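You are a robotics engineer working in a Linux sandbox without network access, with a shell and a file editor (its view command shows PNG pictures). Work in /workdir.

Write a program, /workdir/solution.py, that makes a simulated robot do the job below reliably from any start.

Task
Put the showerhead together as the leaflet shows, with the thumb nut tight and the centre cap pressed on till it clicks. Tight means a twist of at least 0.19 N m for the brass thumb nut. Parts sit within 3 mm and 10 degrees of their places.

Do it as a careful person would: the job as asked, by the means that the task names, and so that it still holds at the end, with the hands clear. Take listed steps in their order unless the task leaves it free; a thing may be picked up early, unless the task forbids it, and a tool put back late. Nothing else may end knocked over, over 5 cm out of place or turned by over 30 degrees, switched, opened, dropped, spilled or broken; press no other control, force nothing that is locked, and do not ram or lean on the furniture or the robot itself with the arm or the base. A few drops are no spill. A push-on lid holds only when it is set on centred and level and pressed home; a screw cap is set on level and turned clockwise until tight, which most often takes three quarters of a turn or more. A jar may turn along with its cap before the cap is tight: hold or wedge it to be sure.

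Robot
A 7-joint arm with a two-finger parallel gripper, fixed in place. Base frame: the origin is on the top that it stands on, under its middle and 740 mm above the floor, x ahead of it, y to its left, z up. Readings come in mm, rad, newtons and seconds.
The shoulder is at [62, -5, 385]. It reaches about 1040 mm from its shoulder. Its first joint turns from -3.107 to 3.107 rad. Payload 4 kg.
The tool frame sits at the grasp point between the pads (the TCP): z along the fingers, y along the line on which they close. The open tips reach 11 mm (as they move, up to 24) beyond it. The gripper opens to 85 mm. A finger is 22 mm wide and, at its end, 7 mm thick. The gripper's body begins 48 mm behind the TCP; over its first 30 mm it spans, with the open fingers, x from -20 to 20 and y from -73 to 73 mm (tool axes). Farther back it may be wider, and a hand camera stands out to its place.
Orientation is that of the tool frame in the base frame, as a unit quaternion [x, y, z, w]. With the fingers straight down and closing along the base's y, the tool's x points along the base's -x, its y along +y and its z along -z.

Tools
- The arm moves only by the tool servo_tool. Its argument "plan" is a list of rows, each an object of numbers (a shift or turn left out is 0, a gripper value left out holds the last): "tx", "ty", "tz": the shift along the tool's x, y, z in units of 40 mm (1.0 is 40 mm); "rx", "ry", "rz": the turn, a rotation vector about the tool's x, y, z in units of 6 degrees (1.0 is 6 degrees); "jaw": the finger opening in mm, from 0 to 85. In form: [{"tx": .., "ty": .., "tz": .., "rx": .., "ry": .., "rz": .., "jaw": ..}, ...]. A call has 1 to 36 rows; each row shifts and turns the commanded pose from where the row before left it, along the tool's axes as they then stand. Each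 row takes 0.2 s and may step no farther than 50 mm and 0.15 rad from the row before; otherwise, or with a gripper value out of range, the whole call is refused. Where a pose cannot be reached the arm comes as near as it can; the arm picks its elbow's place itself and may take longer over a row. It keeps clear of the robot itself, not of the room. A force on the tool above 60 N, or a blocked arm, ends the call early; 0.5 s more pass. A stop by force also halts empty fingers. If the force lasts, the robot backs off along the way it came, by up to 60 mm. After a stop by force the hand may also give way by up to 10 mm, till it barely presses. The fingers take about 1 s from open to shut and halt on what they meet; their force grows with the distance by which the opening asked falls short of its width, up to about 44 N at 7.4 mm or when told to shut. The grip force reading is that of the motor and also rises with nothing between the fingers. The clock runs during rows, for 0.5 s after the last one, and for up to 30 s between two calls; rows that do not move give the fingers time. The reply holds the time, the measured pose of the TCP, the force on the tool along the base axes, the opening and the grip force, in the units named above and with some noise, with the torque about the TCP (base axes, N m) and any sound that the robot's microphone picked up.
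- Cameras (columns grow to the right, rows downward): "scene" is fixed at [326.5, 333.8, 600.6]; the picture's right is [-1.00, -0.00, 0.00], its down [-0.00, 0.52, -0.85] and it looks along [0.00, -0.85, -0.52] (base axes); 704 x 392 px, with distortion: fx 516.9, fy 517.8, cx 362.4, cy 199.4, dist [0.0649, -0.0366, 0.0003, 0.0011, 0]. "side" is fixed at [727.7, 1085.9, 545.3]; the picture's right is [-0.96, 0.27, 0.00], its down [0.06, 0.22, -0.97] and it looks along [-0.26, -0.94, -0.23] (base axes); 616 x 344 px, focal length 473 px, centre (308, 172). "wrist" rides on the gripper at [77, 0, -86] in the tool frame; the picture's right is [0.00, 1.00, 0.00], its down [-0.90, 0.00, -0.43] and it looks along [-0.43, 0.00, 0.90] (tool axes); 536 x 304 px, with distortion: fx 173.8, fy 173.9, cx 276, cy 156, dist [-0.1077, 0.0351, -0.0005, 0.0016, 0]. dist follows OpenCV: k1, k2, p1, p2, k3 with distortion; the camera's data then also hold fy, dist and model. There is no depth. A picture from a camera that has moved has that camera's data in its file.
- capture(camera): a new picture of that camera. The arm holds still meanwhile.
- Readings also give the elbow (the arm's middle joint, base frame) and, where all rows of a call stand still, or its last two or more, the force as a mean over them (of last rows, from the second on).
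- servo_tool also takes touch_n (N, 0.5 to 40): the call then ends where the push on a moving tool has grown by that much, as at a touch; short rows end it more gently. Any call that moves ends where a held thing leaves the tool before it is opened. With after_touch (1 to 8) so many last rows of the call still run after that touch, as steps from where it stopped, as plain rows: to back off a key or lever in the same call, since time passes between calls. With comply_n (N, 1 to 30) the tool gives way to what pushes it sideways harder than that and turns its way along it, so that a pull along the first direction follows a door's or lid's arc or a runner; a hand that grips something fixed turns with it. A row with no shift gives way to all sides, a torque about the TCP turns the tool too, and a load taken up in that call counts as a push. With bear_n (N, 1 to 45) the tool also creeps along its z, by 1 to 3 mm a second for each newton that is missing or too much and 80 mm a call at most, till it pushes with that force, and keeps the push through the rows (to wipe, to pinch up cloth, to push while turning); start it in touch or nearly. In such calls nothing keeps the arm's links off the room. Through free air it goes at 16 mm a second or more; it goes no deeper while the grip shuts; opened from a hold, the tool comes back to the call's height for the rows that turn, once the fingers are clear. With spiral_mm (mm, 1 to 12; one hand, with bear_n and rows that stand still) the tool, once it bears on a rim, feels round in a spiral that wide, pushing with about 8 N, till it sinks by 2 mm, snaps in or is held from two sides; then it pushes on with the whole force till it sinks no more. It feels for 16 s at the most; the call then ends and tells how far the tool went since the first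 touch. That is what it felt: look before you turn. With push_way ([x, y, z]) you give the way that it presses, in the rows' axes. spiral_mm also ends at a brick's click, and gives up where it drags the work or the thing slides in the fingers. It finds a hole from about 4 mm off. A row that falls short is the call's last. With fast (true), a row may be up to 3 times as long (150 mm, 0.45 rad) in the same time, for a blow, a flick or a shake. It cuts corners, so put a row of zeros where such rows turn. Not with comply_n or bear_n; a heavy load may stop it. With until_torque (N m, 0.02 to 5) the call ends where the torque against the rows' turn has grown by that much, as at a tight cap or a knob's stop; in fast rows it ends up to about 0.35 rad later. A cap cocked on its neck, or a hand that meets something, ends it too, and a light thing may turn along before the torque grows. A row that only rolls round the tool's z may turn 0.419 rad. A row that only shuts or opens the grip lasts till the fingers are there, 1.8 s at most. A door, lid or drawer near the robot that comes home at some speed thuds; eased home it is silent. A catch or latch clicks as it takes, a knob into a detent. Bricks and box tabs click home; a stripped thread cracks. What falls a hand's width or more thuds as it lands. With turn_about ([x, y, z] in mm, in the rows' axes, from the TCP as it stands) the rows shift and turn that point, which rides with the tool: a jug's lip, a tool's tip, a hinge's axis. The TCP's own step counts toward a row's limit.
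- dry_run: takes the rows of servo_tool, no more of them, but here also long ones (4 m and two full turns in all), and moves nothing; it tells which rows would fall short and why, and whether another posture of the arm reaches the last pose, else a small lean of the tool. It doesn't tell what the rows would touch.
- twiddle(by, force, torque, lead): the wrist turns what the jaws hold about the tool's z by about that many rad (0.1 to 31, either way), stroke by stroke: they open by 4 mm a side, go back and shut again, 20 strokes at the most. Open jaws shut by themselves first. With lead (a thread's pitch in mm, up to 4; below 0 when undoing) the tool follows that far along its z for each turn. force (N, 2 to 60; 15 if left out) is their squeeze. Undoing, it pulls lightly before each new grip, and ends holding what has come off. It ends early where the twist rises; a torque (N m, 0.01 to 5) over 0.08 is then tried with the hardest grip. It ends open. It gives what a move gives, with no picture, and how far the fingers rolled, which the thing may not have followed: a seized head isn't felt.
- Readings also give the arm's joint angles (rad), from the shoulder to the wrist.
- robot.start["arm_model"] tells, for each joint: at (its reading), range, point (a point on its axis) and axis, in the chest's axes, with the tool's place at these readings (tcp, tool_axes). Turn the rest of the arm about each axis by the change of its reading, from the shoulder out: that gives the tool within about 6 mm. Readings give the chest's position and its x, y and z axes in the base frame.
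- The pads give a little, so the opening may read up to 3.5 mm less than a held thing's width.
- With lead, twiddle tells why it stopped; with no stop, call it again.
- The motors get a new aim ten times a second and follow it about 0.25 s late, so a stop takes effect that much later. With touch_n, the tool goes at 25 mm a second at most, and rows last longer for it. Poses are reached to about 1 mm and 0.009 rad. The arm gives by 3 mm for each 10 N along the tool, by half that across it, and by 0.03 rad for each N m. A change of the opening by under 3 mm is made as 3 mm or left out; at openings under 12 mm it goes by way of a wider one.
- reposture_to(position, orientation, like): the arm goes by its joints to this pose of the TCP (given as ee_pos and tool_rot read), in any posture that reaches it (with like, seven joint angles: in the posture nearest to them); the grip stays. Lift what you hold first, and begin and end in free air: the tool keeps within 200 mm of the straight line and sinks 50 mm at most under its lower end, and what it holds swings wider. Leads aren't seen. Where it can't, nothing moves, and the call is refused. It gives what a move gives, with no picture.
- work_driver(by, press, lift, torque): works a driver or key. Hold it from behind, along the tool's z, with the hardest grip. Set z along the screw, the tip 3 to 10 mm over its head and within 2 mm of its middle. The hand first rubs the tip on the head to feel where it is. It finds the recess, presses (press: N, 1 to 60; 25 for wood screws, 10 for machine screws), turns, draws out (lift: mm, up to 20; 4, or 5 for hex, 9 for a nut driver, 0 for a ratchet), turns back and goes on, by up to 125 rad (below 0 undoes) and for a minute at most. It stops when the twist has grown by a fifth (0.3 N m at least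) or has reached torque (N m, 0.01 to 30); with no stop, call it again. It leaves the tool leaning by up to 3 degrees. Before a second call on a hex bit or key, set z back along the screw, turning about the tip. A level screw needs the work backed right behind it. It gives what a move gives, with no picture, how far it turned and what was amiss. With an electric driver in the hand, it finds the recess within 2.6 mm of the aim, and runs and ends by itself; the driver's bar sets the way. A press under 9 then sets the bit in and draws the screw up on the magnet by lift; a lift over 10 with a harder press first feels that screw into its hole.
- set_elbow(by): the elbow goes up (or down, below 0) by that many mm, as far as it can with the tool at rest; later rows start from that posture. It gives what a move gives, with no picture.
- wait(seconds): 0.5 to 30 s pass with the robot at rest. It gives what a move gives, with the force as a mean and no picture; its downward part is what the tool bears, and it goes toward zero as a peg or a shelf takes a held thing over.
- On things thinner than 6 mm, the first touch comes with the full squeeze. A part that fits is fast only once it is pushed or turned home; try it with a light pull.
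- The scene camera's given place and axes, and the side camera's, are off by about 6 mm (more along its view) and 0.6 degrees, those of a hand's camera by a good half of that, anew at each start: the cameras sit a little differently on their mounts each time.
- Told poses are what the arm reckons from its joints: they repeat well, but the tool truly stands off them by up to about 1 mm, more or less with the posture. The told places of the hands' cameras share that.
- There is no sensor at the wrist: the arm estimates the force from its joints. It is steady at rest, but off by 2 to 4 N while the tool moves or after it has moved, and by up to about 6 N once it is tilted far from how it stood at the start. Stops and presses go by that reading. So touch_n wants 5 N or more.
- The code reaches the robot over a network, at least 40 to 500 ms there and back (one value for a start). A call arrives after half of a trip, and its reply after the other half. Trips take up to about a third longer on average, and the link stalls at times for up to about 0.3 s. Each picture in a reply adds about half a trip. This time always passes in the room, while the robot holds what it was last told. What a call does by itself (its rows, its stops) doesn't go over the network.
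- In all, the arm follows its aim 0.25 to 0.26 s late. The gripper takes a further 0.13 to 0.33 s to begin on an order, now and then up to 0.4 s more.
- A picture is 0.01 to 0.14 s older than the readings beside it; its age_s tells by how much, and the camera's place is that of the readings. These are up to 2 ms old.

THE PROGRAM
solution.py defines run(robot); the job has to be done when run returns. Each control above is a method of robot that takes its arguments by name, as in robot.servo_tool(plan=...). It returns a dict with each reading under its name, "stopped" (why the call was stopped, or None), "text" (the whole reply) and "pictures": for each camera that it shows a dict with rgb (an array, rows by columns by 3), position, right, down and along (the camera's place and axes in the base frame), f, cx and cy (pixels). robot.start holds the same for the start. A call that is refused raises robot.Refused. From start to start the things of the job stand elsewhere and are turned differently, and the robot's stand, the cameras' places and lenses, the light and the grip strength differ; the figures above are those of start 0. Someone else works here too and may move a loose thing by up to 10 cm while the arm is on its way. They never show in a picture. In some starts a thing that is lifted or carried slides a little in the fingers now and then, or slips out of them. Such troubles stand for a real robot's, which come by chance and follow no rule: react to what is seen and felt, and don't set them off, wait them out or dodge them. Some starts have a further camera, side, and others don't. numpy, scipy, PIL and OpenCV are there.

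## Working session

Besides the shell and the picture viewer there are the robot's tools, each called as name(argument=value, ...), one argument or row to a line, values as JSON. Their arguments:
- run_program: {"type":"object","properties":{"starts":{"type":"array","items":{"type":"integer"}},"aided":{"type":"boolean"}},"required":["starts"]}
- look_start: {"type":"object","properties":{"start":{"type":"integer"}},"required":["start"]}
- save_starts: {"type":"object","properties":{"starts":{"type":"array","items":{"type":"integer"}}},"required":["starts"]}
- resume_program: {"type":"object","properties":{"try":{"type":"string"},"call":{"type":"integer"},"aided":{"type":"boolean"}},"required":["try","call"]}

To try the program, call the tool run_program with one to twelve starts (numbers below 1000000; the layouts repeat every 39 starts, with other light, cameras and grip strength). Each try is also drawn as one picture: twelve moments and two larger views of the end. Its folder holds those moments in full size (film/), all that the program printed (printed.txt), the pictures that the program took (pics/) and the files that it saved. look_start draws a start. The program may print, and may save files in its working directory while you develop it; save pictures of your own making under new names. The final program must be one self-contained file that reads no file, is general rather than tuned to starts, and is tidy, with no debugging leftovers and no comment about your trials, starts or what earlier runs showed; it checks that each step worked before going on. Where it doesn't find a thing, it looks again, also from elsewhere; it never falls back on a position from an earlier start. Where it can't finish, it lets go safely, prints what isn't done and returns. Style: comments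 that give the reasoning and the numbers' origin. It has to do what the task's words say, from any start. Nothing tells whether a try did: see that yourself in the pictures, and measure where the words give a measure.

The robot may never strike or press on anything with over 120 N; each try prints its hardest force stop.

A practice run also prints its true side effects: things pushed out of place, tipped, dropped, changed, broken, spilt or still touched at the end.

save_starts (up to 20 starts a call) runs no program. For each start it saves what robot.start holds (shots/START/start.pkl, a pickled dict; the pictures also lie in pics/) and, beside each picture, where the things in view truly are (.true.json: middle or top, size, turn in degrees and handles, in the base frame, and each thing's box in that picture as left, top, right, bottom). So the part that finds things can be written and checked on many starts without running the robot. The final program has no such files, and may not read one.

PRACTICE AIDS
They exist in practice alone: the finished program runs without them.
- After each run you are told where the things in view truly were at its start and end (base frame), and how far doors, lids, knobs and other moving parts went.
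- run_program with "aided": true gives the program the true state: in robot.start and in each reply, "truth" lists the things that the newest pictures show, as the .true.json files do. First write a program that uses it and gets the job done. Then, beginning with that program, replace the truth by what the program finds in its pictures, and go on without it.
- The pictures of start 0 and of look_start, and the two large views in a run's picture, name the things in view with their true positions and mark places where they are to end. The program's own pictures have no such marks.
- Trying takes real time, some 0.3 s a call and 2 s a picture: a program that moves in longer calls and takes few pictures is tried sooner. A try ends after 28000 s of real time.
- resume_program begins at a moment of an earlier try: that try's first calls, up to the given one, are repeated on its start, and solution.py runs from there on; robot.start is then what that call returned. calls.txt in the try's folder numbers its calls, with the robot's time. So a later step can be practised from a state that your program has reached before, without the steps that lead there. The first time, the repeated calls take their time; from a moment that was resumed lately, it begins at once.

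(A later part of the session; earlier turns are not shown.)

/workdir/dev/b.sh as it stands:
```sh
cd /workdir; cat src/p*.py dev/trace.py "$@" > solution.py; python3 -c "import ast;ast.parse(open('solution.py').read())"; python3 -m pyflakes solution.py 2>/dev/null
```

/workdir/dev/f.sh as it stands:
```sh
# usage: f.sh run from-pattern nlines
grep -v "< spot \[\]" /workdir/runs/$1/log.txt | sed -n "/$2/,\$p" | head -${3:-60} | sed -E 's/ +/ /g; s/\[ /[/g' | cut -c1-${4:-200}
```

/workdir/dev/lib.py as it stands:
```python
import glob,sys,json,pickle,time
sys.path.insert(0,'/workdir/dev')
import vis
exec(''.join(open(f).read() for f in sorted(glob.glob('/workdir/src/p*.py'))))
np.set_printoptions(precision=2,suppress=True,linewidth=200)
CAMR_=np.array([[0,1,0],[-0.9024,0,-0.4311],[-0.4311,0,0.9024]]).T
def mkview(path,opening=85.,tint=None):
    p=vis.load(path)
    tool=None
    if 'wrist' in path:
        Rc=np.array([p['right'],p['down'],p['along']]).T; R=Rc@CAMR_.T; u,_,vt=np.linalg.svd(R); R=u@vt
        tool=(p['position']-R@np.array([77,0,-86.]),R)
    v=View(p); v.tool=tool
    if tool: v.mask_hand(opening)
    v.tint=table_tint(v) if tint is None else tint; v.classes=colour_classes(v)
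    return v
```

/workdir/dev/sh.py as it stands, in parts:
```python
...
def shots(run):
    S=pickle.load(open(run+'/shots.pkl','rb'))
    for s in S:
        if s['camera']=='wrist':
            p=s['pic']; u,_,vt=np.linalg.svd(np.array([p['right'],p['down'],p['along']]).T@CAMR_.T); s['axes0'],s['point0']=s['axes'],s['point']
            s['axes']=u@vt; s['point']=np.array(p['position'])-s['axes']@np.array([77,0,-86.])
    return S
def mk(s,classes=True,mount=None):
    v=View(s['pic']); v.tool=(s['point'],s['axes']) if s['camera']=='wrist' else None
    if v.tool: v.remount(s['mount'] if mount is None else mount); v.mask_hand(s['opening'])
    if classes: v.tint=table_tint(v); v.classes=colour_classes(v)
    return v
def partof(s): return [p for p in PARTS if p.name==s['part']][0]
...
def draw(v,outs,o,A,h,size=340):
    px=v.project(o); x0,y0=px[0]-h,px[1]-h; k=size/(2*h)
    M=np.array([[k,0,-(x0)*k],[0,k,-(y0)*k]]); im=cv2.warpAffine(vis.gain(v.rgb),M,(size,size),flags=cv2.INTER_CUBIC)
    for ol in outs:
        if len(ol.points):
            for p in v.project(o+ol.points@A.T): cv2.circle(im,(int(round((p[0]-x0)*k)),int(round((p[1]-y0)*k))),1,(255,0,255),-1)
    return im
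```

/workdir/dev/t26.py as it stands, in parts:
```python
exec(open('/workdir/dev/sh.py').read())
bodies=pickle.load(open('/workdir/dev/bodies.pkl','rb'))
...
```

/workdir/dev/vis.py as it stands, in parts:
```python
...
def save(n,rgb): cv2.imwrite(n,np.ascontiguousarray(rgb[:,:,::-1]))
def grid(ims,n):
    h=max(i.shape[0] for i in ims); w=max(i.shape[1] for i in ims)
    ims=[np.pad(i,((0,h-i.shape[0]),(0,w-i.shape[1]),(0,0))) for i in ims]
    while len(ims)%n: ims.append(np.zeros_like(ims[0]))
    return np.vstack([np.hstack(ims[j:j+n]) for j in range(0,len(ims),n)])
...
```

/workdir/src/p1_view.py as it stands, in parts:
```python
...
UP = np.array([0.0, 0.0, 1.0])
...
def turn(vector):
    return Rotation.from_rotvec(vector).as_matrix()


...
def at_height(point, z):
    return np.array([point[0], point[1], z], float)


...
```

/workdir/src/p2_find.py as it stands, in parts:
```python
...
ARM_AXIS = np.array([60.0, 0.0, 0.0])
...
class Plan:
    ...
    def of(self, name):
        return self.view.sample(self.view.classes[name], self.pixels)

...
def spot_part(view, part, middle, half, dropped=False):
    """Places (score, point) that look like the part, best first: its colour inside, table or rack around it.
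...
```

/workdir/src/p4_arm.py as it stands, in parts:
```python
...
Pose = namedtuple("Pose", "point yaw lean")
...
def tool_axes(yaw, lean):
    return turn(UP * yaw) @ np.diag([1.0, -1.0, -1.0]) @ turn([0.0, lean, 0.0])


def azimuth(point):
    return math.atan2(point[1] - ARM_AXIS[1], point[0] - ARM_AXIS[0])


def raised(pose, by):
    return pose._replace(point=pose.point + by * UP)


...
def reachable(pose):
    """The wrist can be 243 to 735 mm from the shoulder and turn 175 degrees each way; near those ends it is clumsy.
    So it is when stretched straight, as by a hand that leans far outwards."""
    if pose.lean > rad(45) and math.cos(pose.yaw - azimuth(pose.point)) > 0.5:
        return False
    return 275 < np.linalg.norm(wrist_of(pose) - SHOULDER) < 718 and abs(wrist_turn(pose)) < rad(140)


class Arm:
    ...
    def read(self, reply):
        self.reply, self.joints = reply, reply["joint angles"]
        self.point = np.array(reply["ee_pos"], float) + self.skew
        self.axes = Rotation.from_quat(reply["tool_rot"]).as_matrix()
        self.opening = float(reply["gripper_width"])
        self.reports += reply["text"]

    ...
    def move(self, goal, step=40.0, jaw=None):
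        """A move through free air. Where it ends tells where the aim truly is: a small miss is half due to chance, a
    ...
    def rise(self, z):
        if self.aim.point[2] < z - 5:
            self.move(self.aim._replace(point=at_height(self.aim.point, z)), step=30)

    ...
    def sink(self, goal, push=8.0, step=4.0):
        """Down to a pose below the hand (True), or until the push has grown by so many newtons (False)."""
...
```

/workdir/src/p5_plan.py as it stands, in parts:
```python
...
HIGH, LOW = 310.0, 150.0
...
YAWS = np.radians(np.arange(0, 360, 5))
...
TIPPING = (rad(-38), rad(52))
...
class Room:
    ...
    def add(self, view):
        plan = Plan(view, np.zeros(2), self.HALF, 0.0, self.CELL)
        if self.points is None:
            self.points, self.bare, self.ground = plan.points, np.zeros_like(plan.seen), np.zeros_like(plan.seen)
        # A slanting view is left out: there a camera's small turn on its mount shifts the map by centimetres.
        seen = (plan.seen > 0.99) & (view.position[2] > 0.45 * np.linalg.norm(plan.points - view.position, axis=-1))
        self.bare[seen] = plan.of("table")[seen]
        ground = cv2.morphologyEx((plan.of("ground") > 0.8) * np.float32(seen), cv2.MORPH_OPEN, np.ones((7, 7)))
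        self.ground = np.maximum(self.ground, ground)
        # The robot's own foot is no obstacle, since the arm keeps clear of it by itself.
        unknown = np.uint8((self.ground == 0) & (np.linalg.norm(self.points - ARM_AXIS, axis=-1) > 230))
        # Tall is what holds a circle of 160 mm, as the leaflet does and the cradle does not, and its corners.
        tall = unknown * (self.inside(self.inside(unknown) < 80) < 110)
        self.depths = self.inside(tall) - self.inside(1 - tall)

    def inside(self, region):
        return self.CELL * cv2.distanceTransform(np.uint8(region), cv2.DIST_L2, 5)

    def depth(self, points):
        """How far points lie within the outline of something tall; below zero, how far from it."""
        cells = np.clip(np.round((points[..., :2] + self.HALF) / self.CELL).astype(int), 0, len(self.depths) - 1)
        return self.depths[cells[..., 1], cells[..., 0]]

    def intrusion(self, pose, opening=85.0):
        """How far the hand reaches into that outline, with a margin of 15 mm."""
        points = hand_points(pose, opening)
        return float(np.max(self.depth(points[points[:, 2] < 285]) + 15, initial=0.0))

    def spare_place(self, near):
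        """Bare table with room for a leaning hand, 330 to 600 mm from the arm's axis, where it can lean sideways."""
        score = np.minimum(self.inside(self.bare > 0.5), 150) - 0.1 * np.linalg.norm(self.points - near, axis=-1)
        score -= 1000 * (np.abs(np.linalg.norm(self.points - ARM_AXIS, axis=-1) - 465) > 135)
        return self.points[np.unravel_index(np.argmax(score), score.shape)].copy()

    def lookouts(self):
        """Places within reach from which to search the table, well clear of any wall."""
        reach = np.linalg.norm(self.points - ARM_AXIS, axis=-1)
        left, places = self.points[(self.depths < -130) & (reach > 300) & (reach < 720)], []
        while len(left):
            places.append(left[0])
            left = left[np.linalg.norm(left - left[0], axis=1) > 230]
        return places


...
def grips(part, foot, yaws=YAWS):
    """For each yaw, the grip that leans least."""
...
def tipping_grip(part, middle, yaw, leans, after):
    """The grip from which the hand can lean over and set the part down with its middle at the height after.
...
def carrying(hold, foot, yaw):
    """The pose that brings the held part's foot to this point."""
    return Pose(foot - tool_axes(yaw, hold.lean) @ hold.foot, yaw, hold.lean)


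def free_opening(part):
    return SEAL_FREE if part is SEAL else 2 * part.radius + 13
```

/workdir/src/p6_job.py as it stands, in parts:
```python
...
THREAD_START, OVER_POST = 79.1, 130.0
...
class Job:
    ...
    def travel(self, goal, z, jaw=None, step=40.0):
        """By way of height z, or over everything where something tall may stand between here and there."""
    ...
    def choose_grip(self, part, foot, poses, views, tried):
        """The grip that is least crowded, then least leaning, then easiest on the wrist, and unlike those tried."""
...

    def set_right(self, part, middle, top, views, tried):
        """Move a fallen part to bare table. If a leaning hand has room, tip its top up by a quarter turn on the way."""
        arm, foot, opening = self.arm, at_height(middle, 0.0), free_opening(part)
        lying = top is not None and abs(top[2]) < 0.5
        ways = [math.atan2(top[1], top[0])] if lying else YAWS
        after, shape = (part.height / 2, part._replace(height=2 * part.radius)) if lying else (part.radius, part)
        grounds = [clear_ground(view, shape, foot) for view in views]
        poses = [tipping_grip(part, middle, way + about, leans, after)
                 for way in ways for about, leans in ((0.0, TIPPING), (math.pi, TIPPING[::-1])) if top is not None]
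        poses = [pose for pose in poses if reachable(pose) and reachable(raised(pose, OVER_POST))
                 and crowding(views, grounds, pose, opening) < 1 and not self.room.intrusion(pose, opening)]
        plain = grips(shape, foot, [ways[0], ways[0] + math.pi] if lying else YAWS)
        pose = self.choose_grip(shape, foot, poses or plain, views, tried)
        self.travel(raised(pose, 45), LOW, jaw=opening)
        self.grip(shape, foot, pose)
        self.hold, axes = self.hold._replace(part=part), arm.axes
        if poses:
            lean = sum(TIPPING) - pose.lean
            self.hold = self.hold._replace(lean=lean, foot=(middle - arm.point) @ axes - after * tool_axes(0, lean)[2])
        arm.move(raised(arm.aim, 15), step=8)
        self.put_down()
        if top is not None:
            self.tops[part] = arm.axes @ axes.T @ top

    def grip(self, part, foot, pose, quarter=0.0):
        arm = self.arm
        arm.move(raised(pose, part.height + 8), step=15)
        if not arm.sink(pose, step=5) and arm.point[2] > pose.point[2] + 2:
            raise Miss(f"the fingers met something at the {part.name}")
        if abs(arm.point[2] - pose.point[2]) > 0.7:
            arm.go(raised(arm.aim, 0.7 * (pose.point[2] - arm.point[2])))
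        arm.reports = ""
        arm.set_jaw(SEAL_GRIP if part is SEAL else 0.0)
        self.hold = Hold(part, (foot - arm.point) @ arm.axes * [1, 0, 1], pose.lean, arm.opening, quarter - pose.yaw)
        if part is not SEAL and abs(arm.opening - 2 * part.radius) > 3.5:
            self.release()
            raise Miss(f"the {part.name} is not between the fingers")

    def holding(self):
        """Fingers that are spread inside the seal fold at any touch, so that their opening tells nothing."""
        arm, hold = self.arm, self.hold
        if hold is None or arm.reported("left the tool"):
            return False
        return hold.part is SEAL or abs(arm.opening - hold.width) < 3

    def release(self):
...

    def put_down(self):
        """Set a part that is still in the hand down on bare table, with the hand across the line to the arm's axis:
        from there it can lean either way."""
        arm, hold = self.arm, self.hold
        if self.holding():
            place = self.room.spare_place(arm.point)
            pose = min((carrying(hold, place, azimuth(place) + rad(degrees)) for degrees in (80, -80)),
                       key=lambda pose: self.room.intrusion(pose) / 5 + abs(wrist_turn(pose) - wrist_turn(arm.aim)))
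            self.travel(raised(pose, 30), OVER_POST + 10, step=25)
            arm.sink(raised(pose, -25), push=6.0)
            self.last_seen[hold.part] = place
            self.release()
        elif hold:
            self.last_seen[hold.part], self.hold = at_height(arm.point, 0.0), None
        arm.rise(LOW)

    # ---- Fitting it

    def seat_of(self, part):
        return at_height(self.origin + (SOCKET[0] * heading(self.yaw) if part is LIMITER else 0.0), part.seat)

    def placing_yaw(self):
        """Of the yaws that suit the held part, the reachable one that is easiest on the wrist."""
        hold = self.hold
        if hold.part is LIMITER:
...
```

View /workdir/dev/o.png

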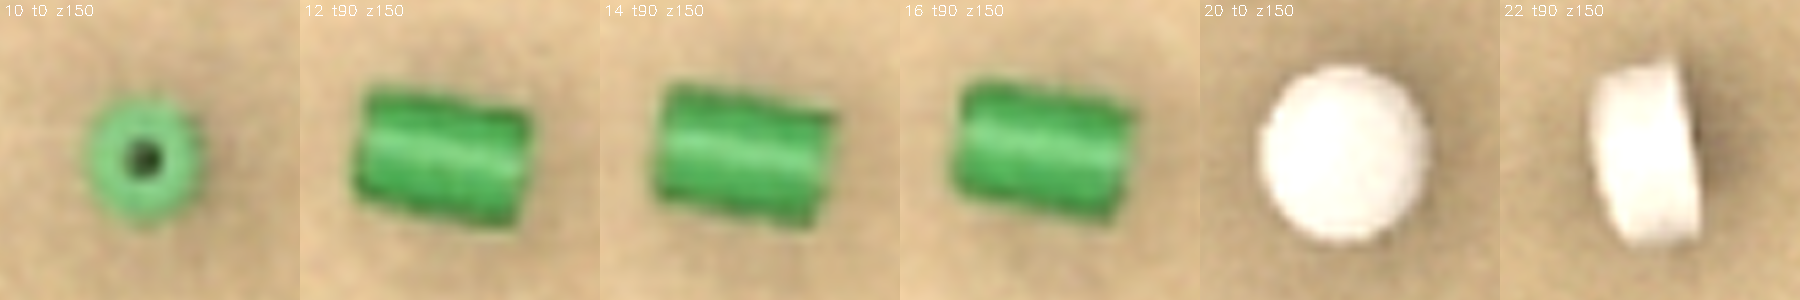

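```bash
cd /workdir && python3 - <<'E'
def sub(path, old, new, count=1):
    s=open(path).read(); assert s.count(old)>=1, (path, old); open(path,'w').write(s.replace(old,new,count))
def between(path, a, b, new):
    s=open(path).read(); i=s.index(a); j=s.index(b,i); open(path,'w').write(s[:i]+new+s[j:])
sub('src/p5_plan.py','self.bare[seen] = plan.of("table")[seen]','self.bare[seen] = cv2.medianBlur(plan.of("table"), 3)[seen]')
between('src/p5_plan.py','    def depth(self, points)','    def intrusion','''    def at(self, layer, points):
        cells = np.clip(np.round((points[..., :2] + self.HALF) / self.CELL).astype(int), 0, len(layer) - 1)
        return layer[cells[..., 1], cells[..., 0]]

    def depth(self, points):
        """How far points lie within the outline of something tall; below zero, how far from it."""
        return self.at(self.depths, points)

''')
between('src/p5_plan.py','    def spare_place','    def lookouts','''    def lets_tip(self, part, place, yaw):
        """Whether the hand can lean both ways over a part at this place. Its camera then comes down 135 mm ahead."""
        poses = [Pose(at_height(place, 40.0), yaw, lean) for lean in TIPPING]
        x, y = np.meshgrid(np.arange(-150, 151, 5.0), np.arange(-part.radius - 35, part.radius + 36, 5.0))
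        strip = np.stack([x, y, 0 * x], -1)[np.hypot(x, y) > part.radius + 20]
        return (all(reachable(pose) and not self.intrusion(pose, free_opening(part)) for pose in poses)
                and self.at(self.bare, place + strip @ turn(UP * yaw).T).min() > 0.3)

    def spare_place(self, part, near):
        """A roomy place on bare table, 330 to 600 mm from the arm's axis, and a yaw there: if possible, one at which
        the part could be tipped."""
        score = np.minimum(self.inside(self.bare > 0.5), 100) - 0.1 * np.linalg.norm(self.points - near, axis=-1)
        score -= 1000 * (np.abs(np.linalg.norm(self.points - ARM_AXIS, axis=-1) - 465) > 135)
        score, points = score[::6, ::6].ravel(), self.points[::6, ::6].reshape(-1, 3)
        places = [points[k] for k in np.argsort(-score)[:200] if score[k] > score.max() - 60]
        for place in places:
            for yaw in azimuth(place) + np.radians([80, -80, 65, -65, 95, -95, 110, -110]):
                if self.lets_tip(part, place, yaw):
                    return place, yaw
        return places[0], azimuth(places[0])

''')
between('src/p6_job.py','    def set_right','    def grip(self','''    def set_right(self, part, middle, top, views, tried):
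        """Tip a fallen part's top up by a quarter turn. Where there is no room for that, or where the part lies askew,
        move it to bare table instead."""
        arm, foot = self.arm, at_height(middle, 0.0)
        lying = top is not None and abs(top[2]) < 0.5
        ways = [math.atan2(top[1], top[0])] if lying else YAWS[::2]
        shape = part._replace(height=2 * part.radius if lying else part.height, depth=1.0)
        after = part.height / 2 if lying else part.radius
        tippings = [tipping_grip(part, middle, way + about, leans, after)
                    for way in ways for about, leans in ((0.0, TIPPING), (math.pi, TIPPING[::-1]))
                    if top is not None and self.room.lets_tip(part, foot, way + about)]
        plain = grips(shape, foot, [ways[0], ways[0] + math.pi] if lying else YAWS)
        pose = self.choose_grip(shape, foot, tippings or plain, views, tried)
        tried.append(pose.yaw)
        self.travel(raised(pose._replace(lean=pose.lean / 2) if tippings else pose, 90), LOW, jaw=free_opening(part))
        self.grip(part, foot, pose, clear=shape.height + 8)
        axes, held = arm.axes, (middle - arm.point) @ arm.axes
        arm.move(raised(arm.aim, 25), step=8)
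        if tippings:
            lean = sum(TIPPING) - pose.lean
            self.hold = self.hold._replace(lean=lean, foot=held - after * tool_axes(0.0, lean)[2])
            self.set_down(foot, pose.yaw, 0.0)
        else:
            self.put_down()
        if top is not None:
            self.tops[part] = arm.axes @ axes.T @ top
        arm.move(arm.aim._replace(lean=0.0))

''')
sub('src/p6_job.py','''    def grip(self, part, foot, pose, quarter=0.0):
        arm = self.arm
        arm.move(raised(pose, part.height + 8), step=15)
''','''    def grip(self, part, foot, pose, quarter=0.0, clear=30.0):
        arm = self.arm
        arm.move(raised(pose, clear), step=15)
''')
between('src/p6_job.py','    def put_down','    # ---- Fitting it','''    def set_down(self, place, yaw, z):
        """Carry the held part to a place by way of height z, and lower it until it rests."""
        pose = carrying(self.hold, place, yaw)
        self.travel(raised(pose, 25), z, step=25)
        self.arm.sink(raised(pose, -25), push=6.0)
        self.last_seen[self.hold.part] = place
        self.release()

    def put_down(self):
        """Set a part that is still in the hand down on bare table; one that is not is looked for below the hand."""
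        if self.holding():
            self.set_down(*self.room.spare_place(self.hold.part, self.arm.point), OVER_POST + 10)
        elif self.hold:
            self.last_seen[self.hold.part], self.hold = at_height(self.arm.point, 0.0), None
        self.arm.rise(LOW)

''')
E
sh dev/b.sh dev/x_tip.py
```

```text
(no output)
```

run_program(
  starts=[14],
  aided=true,
)

```text
start 14: the program crashed; ended at 210 s after 123 calls; force stops 0; side effects: none; picture: runs/029_start14/film.png
truly, at the start (base frame, mm): green flow limiter middle [411.0, 238.0, 10.0], turned -150.0 degrees; black seal middle [727.0, 160.0, 20.0], turned 143.0 degrees; orange rotor middle [527.0, 285.0, 5.0], turned -24.0 degrees; white spray chamber middle [613.0, -4.0, 11.0], turned -109.0 degrees; blue nozzle mat middle [789.0, 113.0, 25.0], turned 163.0 degrees; chrome face plate middle [851.0, 66.0, 22.0], turned 128.0 degrees; brass thumb nut middle [571.0, 214.0, 5.0], turned -174.0 degrees; white centre cap middle [511.0, 183.0, 7.0], turned -22.0 degrees
truly, at the end (base frame, mm): 
Traceback (most recent call last):
  File "solution.py", line 1303, in run
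    spy = Spy(robot); _run(spy)
                      ~~~~^^^^^
  File "solution.py", line 1336, in _run
    c, tilt, views = seen(part)
                     ~~~~^^^^^^
  File "solution.py", line 1319, in seen
    t = [x for x in SHOTS[-1]['truth'] if part.name in x['name']][0]
        ~~~~~~~~~~~~~~~~~~~~~~~~~~~~~~~~~~~~~~~~~~~~~~~~~~~~~~~~~^^^
IndexError: list index out of range
```

```bash
cd /workdir; sh dev/f.sh 029_start14 "> set_right flow" 220 200 | grep -v "< spot\|fit_part" | sed -E 's/F \[[^]]*\] Tz [-0-9.]* //' | grep "STATE\|choose\|set_down\|touch;\|!\|MISS\|shot\|stopped\|reach" | head -70
```

```text
 < choose_grip P([401.91 253.75 26.79],120,-38)
 > set_down [411. 238. 0.] 2.09 0.00 
 #33 t59 servo13 [419.82 222.69 23.56] w 12.7 g 20.5 J3 -0.85 J7 1.98 e417 {'touch_n': 6.0} ["stopped in row 9: touch; the commanded pose now lies on the row's line, as far 
#40 shot11 wrist truth [414. 239. -2.] yaw -150.0 tilt 90
#42 shot12 wrist truth [414. 239. -2.] yaw -150.0 tilt 90
STATE flow limiter {'name': 'green flow limiter', 'centre': [414.0, 239.0, 7.0], 'size': [13.0, 13.0, 19.0], 'yaw': -150.0, 'tilt': 90, 'foot_top_z': [-2.0, 15.0]}
 < choose_grip P([406.46 251.95 26.79],120,-38)
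 > set_down [414. 239. 0.] 2.10 0.00 
 #50 t90 servo13 [424.29 221.3 23.55] w 12.7 g 21.1 J3 -1.04 J7 1.74 e367 {'touch_n': 6.0} ["stopped in row 9: touch; the commanded pose now lies on the row's line, as far alo
#57 shot13 wrist truth [414. 239. 0.] yaw -129.0 tilt 180
#59 shot14 wrist truth [414. 239. 0.] yaw -129.0 tilt 180
STATE flow limiter {'name': 'green flow limiter', 'centre': [414.0, 239.0, 10.0], 'size': [13.0, 13.0, 19.0], 'yaw': -129.0, 'tilt': 180, 'foot_top_z': [0.0, 19.0]}
 #62 shot15 wrist truth [511. 183. 0.] yaw -22.0 tilt 0
 #64 shot16 wrist truth [511. 183. 0.] yaw -22.0 tilt 0
#67 shot17 wrist truth [511. 183. 0.] yaw -22.0 tilt 0
#69 shot18 wrist truth [511. 183. 0.] yaw -22.0 tilt 0
STATE centre cap {'name': 'white centre cap', 'centre': [511.0, 183.0, 7.0], 'size': [24.0, 24.0, 13.0], 'yaw': -22.0, 'tilt': 0, 'foot_top_z': [0.0, 13.0]}
 < choose_grip P([511. 183. 25.04],50,0)
 > set_down [380. 140. 0.] -0.98 140.00 
 #79 t136 servo13 [380.14 140.37 24.97] w 23.2 g 21.0 J3 0.01 J7 -1.31 e648 {'touch_n': 6.0} ["stopped in row 9: touch; the commanded pose now lies on the row's line, as far 
#87 shot19 wrist truth [381. 140. 0.] yaw -130.0 tilt 0
#89 shot20 wrist truth [381. 140. 0.] yaw -130.0 tilt 0
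STATE centre cap {'name': 'white centre cap', 'centre': [381.0, 140.0, 7.0], 'size': [24.0, 24.0, 13.0], 'yaw': -130.0, 'tilt': 0, 'foot_top_z': [0.0, 13.0]}
 < choose_grip P([390.55 131.99 26.52],-40,-38)
 > set_down [381. 140. 0.] 5.59 0.00 
 #97 t165 servo13 [366.34 152.57 25.87] w 24.0 g 21.1 J3 0.88 J7 -1.39 e398 {'touch_n': 6.0} ["stopped in row 8: touch; the commanded pose now lies on the row's line, as far a
#104 shot21 wrist truth [381. 138. -2.] yaw -129.0 tilt 90
#106 shot22 wrist truth [381. 138. -2.] yaw -129.0 tilt 90
STATE centre cap {'name': 'white centre cap', 'centre': [381.0, 138.0, 12.0], 'size': [24.0, 24.0, 13.0], 'yaw': -129.0, 'tilt': 90, 'foot_top_z': [-2.0, 26.0]}
 < choose_grip P([394.61 126.58 26.52],-40,-38)
 > set_down [381. 138. 0.] -0.70 0.00 
 #114 t196 servo13 [370.54 148.06 24.74] w 23.2 g 21.1 J3 0.36 J7 -0.15 e504 {'touch_n': 6.0} ["stopped in row 9: touch; the commanded pose now lies on the row's line, as far
#121 shot23 wrist 
#123 shot24 wrist 
```

View /workdir/runs/029_start14/film.png

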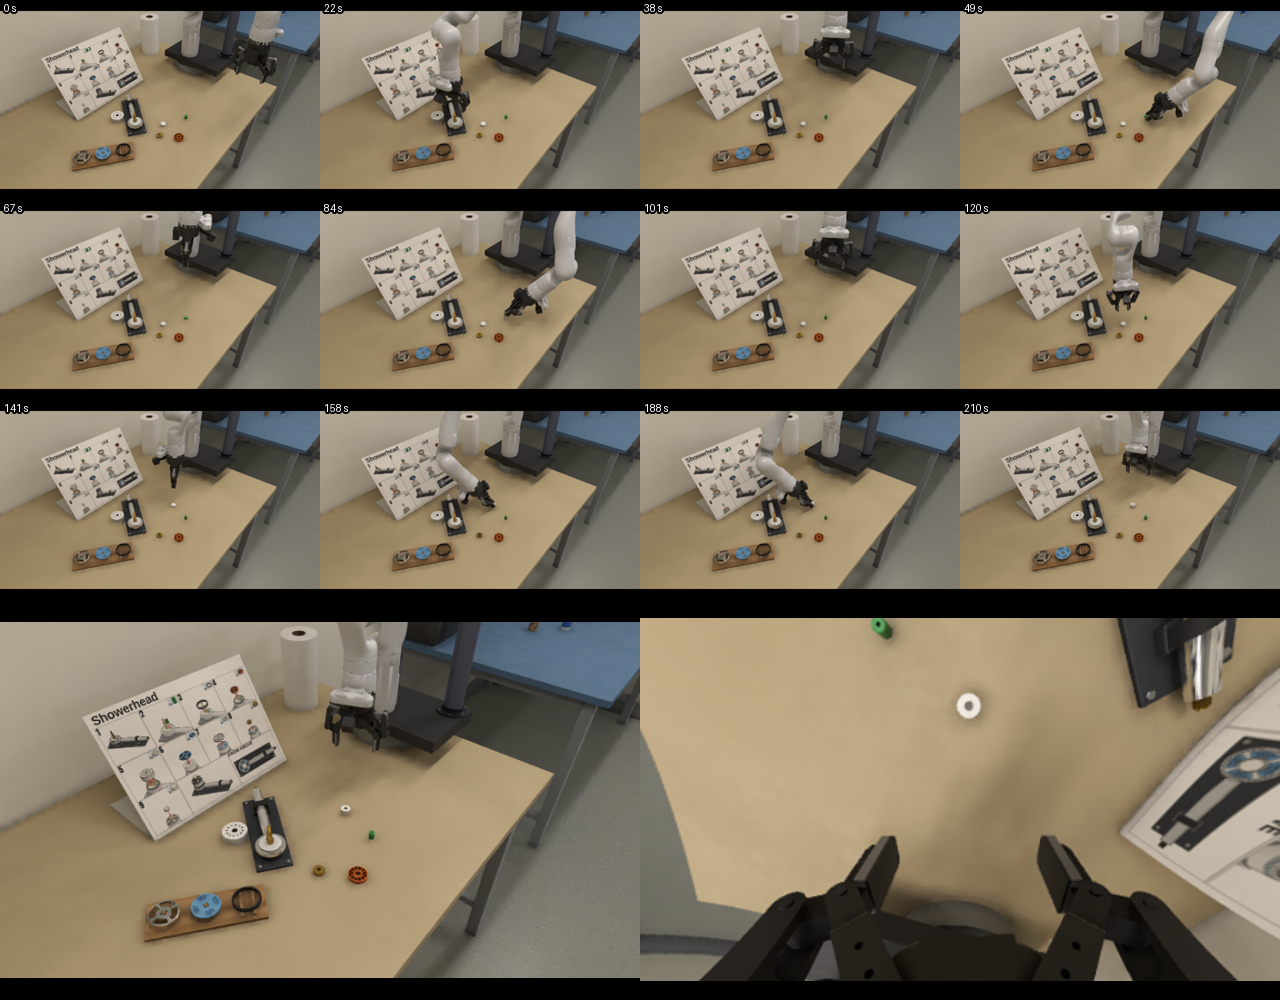

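```bash
cd /workdir && cat > dev/t27.py <<'E'
exec(open('/workdir/dev/sh.py').read())
run=sys.argv[1]; S=shots(run); ims=[]
for k in map(int,sys.argv[2:]):
    s=S[k]; v=mk(s); p=partof(s); c=v.position*[1,1,0]; F=spot_part(v,p,c,120,True)
    if F: c=F[0][1]
    d=np.linalg.norm(c-v.position)
    im=draw(v,[],c,None,(p.radius+10)*174/d,300); cv2.putText(im,f"{k} {F[0][0] if F else 0:.2f} z{s['point'][2]:.0f}",(3,15),0,0.5,(255,255,255)); ims.append(im)
vis.save('/workdir/dev/o.png',vis.grid(ims,6))
E
python3 dev/t27.py runs/029_start14 10 12 14 20 22 24
```

```text
(no output)
```

View /workdir/dev/o.png

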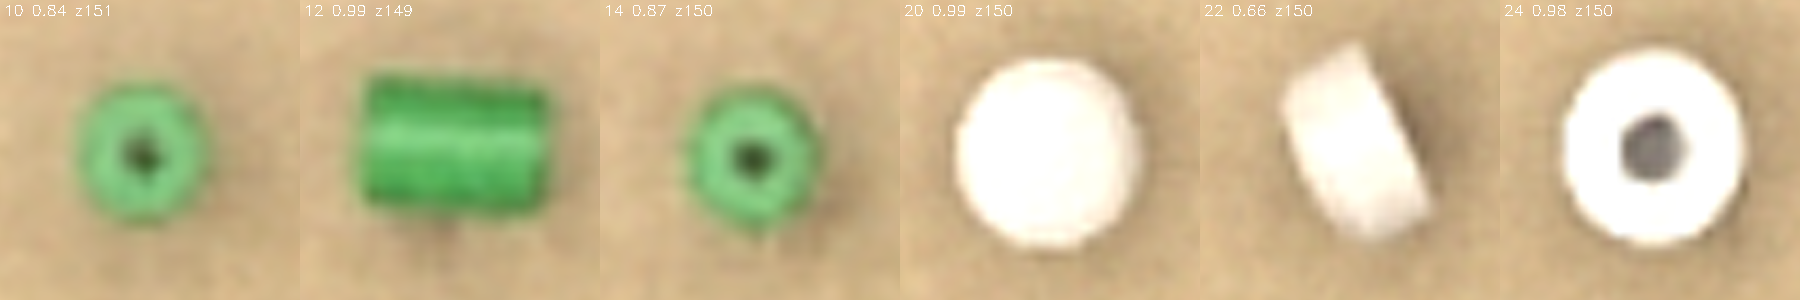

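```bash
cd /workdir; ls; wc -l src/*.py; cat src/p1_view.py src/p2_find.py
```

```text
dev
pics
runs
shots
solution.py
src
src_c4
start0
  102 src/p1_view.py
  154 src/p2_find.py
  105 src/p3_fit.py
  105 src/p3b_models.py
  194 src/p4_arm.py
  175 src/p5_plan.py
  399 src/p6_job.py
 1234 total
import math
from collections import defaultdict, namedtuple

import cv2
import numpy as np
from scipy.optimize import least_squares
from scipy.spatial.transform import Rotation

UP = np.array([0.0, 0.0, 1.0])
rad = math.radians


class Trouble(Exception):
    """A step that cannot be done."""


class Miss(Trouble):
    """An attempt that failed and may be made again."""


def heading(angle):
    return np.array([math.cos(angle), math.sin(angle), 0.0])


def turn(vector):
    return Rotation.from_rotvec(vector).as_matrix()


def wrap(angle, period=2 * math.pi):
    return (angle + period / 2) % period - period / 2


def at_height(point, z):
    return np.array([point[0], point[1], z], float)


def tip_reach(opening):
    """How far the finger tips stand beyond the TCP: they swing on 57 mm links, 11 mm when open, 24 when shut."""
    return math.sqrt(57.1 ** 2 - (opening / 2 - 5.4) ** 2) - 32.7


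def box_corners(xs, ys, zs):
    return np.array([[x, y, z] for x in xs for y in ys for z in zs], float)


class View:
    """A picture with its camera; for the wrist camera also the tool's pose and the pixels that the hand hides."""

    def __init__(self, picture):
        self.rgb = np.asarray(picture["rgb"], np.float32)
        self.focal = np.array([picture["f"], picture.get("fy", picture["f"])], float)
        self.centre = np.array([picture["cx"], picture["cy"]], float)
        self.dist = np.array(picture.get("dist", np.zeros(5)), float)
        self.told_position = np.array(picture["position"], float)
        u, _, vt = np.linalg.svd(np.array([picture["right"], picture["down"], picture["along"]], float).T)
        self.told_axes = u @ vt
        self.remount(np.zeros(6))
        self.free = np.ones(self.rgb.shape[:2], np.float32)
        self.tool, self.tint, self.classes = None, None, None

    def remount(self, mount):
        """Correct the told camera by a shift (mm) and a turn (rad), both in the camera's own axes."""
        self.position = self.told_position + self.told_axes @ mount[:3]
        self.axes = self.told_axes @ turn(mount[3:])

    def project(self, points):
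        c = (np.asarray(points, float) - self.position) @ self.axes
        depth = np.maximum(c[..., 2], 1e-3)
        x, y = c[..., 0] / depth, c[..., 1] / depth
        k1, k2, p1, p2, k3 = self.dist
        r2 = x * x + y * y
        # The lens polynomial folds back outside the picture, so it is frozen there.
        q = np.minimum(r2, 4.0 if self.tool else 1.0)
        gain = 1 + q * (k1 + q * (k2 + q * k3))
        x, y = np.clip(x, -5, 5), np.clip(y, -5, 5)
        xd = x * gain + 2 * p1 * x * y + p2 * (q + 2 * x * x)
        yd = y * gain + p1 * (q + 2 * y * y) + 2 * p2 * x * y
        return np.stack([xd, yd], -1) * self.focal + self.centre

    def mask_hand(self, opening):
        """Mark what pads, links and palm cover, from boxes a little larger than they are."""
        origin, axes = self.tool
        half, tip = opening / 2, tip_reach(opening)
        boxes = [box_corners((-38, 38), (-42, 42), (-90, -62))]
        for side in (-1, 1):
            boxes.append(box_corners((-12, 12), (side * (half - 0.7), side * (half + 9)), (tip - 40, tip + 1)))
            boxes.append(box_corners((-15, 15), (side * (half + 5), side * (half + 18)), (tip - 40, tip - 18)))
            boxes.append(np.vstack([box_corners((-21, 21), (side * (half + 1), side * (half + 32)), (tip - 38,)),
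                                    box_corners((-21, 21), (side * 4, side * 75), (-75,))]))
        for box in boxes:
            outline = cv2.convexHull(self.project(origin + box @ axes.T).astype(np.float32))
            cv2.fillConvexPoly(self.free, np.round(outline).astype(np.int32), 0.0)

    @staticmethod
    def sample(image, pixels):
        pixels = np.asarray(pixels, np.float32)
        grid = pixels.reshape(-1, 1, 2) if pixels.ndim == 2 else pixels
        values = cv2.remap(image, grid[..., 0], grid[..., 1], cv2.INTER_LINEAR, borderValue=0)
        return values.reshape(pixels.shape[:-1] + image.shape[2:])

    def shows(self, pixels):
        return self.sample(self.free, pixels) > 0.99


# Sizes in mm, measured in close pictures and by touch.
#   rest: height of the part's foot where it is laid out;  depth: how far above that foot the finger tips end
#   seat: height of its foot in the finished showerhead;  feel: opening at which the tips come down on its top
#   near: so far above its seat it counts as down (the tips may land first);  slack: from so far it may be let go
Part = namedtuple("Part", "name colour radius height rest depth seat feel near slack")
LIMITER = Part("flow limiter", "green", 6.3, 19.0, 0.0, 7.0, 31.0, 0.0, 4.5, 5.5)
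SEAL = Part("seal", "black", 29.0, 8.0, 16.0, 2.0, 35.0, 47.0, 4.5, 6.0)
ROTOR = Part("rotor", "orange", 21.3, 10.0, 0.0, 1.5, 50.3, 24.0, 1.8, 12.0)
CHAMBER = Part("spray chamber", "white", 28.8, 21.0, 0.0, 4.0, 43.0, 30.0, 1.8, 12.0)
MAT = Part("nozzle mat", "blue", 28.7, 4.0, 20.0, -1.5, 64.0, 18.0, 3.5, 12.0)
PLATE = Part("face plate", "chrome", 28.9, 4.0, 20.0, -1.0, 68.0, 18.0, 2.5, 12.0)
NUT = Part("thumb nut", "brass", 12.2, 10.0, 0.0, 1.5, 72.0, 13.0, 1.8, 6.0)
CAP = Part("centre cap", "white", 11.8, 13.0, 0.0, 1.5, 83.2, 0.0, 2.5, 2.5)
PARTS = (LIMITER, SEAL, ROTOR, CHAMBER, MAT, PLATE, NUT, CAP)
BRIGHT = (LIMITER, ROTOR, MAT)

ARM_AXIS = np.array([60.0, 0.0, 0.0])


def log_colour(rgb):
    """Redness, blueness and lightness as logarithms: a colour cast or a dimmer lamp only adds a constant."""
    logs = np.log(rgb + 4)
    return np.stack([logs[..., 0] - logs[..., 1], logs[..., 2] - logs[..., 1], np.log(rgb.mean(-1) + 4)], -1)


def table_tint(view):
    """Redness and blueness of the table: the warmest of the colours that cover much of the picture."""
    colour = log_colour(cv2.blur(view.rgb, (5, 5)))[view.free > 0]
    colour = colour[colour[:, 2] > 3.8]
    counts, reds, blues = np.histogram2d(colour[:, 0], colour[:, 1], 60, [(-0.15, 0.45), (-0.65, -0.05)])
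    counts = cv2.GaussianBlur(counts, (0, 0), 1.5)
    i, j = np.nonzero((counts == cv2.dilate(counts, np.ones((5, 5)))) & (counts > 0.12 * counts.max()))
    best = np.argmax(reds[i] - blues[j])
    return np.array([reds[i[best]], blues[j[best]]]) + 0.005


def ramp(value, low, high):
    return np.clip((value - low) / (high - low), 0, 1).astype(np.float32)


def colour_classes(view):
    """For each material, how much each pixel looks like it (0 to 1), judged against the table's colour."""
    colour = log_colour(cv2.GaussianBlur(view.rgb, (0, 0), 0.6))
    red, blue = colour[..., 0] - view.tint[0], colour[..., 1] - view.tint[1]
    table = ramp(np.hypot(red, blue), 0.13, 0.07) * view.free
    # The table's own lightness nearby, so that shadows and dark corners of the lens drop out.
    weight = cv2.blur(table, (61, 61)) + 1e-3
    mean = (colour[..., 2] * table).sum() / max(table.sum(), 1.0)
    light = colour[..., 2] - (cv2.blur(colour[..., 2] * table, (61, 61)) + 1e-3 * mean) / weight
    groove = cv2.morphologyEx(colour[..., 2], cv2.MORPH_BLACKHAT, np.ones((15, 15)))
    neutral = ramp(blue - red, 0.12, 0.22) * ramp(blue - red, 0.7, 0.55)
    classes = {
        "table": table * ramp(light, -0.7, -0.45),
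        "green": ramp(red, -0.25, -0.5) * ramp(blue, 0.15, 0.0),
        "orange": ramp(red, 0.14, 0.26),
        "brass": ramp(blue, -0.28, -0.42) * ramp(red, 0.38, 0.28) * ramp(red, -0.15, 0.0),
        "blue": ramp(blue - red, 0.5, 0.7) * ramp(light, -1.0, -0.7),
        "white": neutral * ramp(light, -0.1, 0.1),
        "chrome": ramp(blue - red, -0.4, 0.4) * ramp(blue - red, 0.75, 0.6),
        "black": ramp(light, -0.4, -0.7) * ramp(groove, 0.15, 0.35),
        "slate": ramp(blue - red, 0.1, 0.25) * ramp(light, -0.5, -0.8),
        "oak": ramp(red, 0.05, 0.11) * ramp(red, 0.38, 0.28) * ramp(blue, -0.4, -0.28) * ramp(light, -1.5, -1.2),
    }
    classes["ground"] = np.minimum(classes["table"] + classes["oak"], 1)
    return {name: image * view.free for name, image in classes.items()}


class Plan:
    """A picture laid out on a level plane, as a map with square cells."""

    def __init__(self, view, middle, half, z, cell):
        steps = np.arange(-half, half + 0.01, cell)
        x, y = np.meshgrid(middle[0] + steps, middle[1] + steps)
        self.points = np.stack([x, y, np.full_like(x, z)], -1)
        self.pixels = view.project(self.points)
        self.view, self.cell = view, cell
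        self.seen = view.sample(view.free, self.pixels)

    def of(self, name):
        return self.view.sample(self.view.classes[name], self.pixels)

    def mean(self, image, kernel):
        """Mean over the seen cells under a kernel; it fades where under half of them are seen."""
        kernel = (kernel / kernel.sum()).astype(np.float32)
        total = cv2.filter2D(image, -1, kernel, borderType=cv2.BORDER_CONSTANT)
        return total / np.maximum(cv2.filter2D(self.seen, -1, kernel, borderType=cv2.BORDER_CONSTANT), 0.55)

    def offsets(self, half):
        steps = np.arange(-int(half / self.cell) - 1, int(half / self.cell) + 2) * self.cell
        return np.meshgrid(steps, steps)

    def ring(self, image, inner, outer):
        distance = np.hypot(*self.offsets(outer))
        return self.mean(image, (distance >= inner) & (distance <= outer))

    def closed_ring(self, image, inner, outer):
        """The mean over a ring's weakest sixth."""
        x, y = self.offsets(outer)
        ring, sixth = (np.hypot(x, y) >= inner) & (np.hypot(x, y) <= outer), np.arctan2(y, x) // rad(60) % 6
        return np.min([self.mean(image, ring & (sixth == k)) for k in range(6)], axis=0)

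    def peaks(self, score, least, apart, most=4):
        score, found = score.copy(), []
        while len(found) < most and score.max() >= least:
            index = np.unravel_index(np.argmax(score), score.shape)
            found.append((float(score[index]), self.points[index].copy(), index))
            score[np.linalg.norm(self.points - self.points[index], axis=-1) < apart] = 0
        return found


def spot_part(view, part, middle, half, dropped=False):
    """Places (score, point) that look like the part, best first: its colour inside, table or rack around it.

    The surround is what tells a part from its picture on the leaflet, the nut from the post and the cap from the
    chamber. A dropped part may also lie on the cradle, and one of a bright colour anywhere."""
    plan = Plan(view, middle, half, (0.0 if dropped else part.rest) + 0.7 * part.height, 1.5 if half < 300 else 2.5)
    own, ground, r = plan.of(part.colour), plan.of("ground"), part.radius
    beside = plan.ring(own, r + 4, r + 10)
    if part is SEAL:
        inside = plan.closed_ring(own, r - 4, r) * ramp(plan.ring(own, 0, r - 10), 0.7, 0.4) * (1 - beside)
        inside *= 1.0 if dropped else ramp(plan.ring(ground, 0, r - 10), 0.3, 0.6)
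    elif part is PLATE:
        # Chrome is dark or dazzling by turns, but its rim and hub are always greyer than the wood beside them.
        hub = plan.ring(own, 7, 14)
        inside = ramp(plan.closed_ring(own, r - 4, r) - beside, -0.12, 0.1) * ramp(hub - beside, 0.1, 0.3)
        inside *= ramp(hub - plan.ring(own, 17, 23), 0.0, 0.12) * ramp(hub, 0.5, 0.65)
    else:
        inside = plan.ring(own, 0.3 * r, 0.9 * r) * (1 - beside)
    around = ramp(plan.ring(np.minimum(ground + dropped * plan.of("slate"), 1), r + 5, r + 14), 0.25, 0.7)
    if dropped and part in BRIGHT:
        around = 0.5 + around / 2
    return [(score, point) for score, point, _ in plan.peaks(inside * around, 0.25, 2 * r)]


def spot_body(view, middle, half):
    """Places (score, head's axis, handle's heading) of the body: a slate cradle, a bright head, a brass post."""
    plan = Plan(view, middle, half, 12.0, 5.0)
    slate, table = plan.of("slate"), plan.of("table")
    x, y = plan.offsets(230)
    # Head and post are judged at their own heights, since a slanting view shifts them far from the cradle.
    disc, post = Plan(view, middle, half, 38.0, 5.0), Plan(view, middle, half, 60.0, 5.0)
    head = ramp(disc.ring(disc.of("slate") + disc.of("table"), 12, 30), 0.5, 0.15)
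    head *= 0.4 + 0.6 * ramp(post.ring(post.of("brass"), 0, 25), 0.0, 0.04)
    best, best_yaw = np.zeros_like(slate), np.zeros_like(slate)
    for yaw in np.radians(np.arange(0, 360, 5)):
        along, across = x * math.cos(yaw) + y * math.sin(yaw), np.abs(y * math.cos(yaw) - x * math.sin(yaw))
        flanks = (along > 45) & (along < 185) & (across > 12) & (across < 38)
        outside = np.maximum(np.abs(along - 73) - 117, across - 39)
        score = plan.mean(slate, flanks) * plan.mean(table, (outside > 8) & (outside < 30)) * head
        best_yaw[score > best] = yaw
        best = np.maximum(best, score)
    return [(score, point, float(best_yaw[index])) for score, point, index in plan.peaks(best, 0.15, 100)]
```

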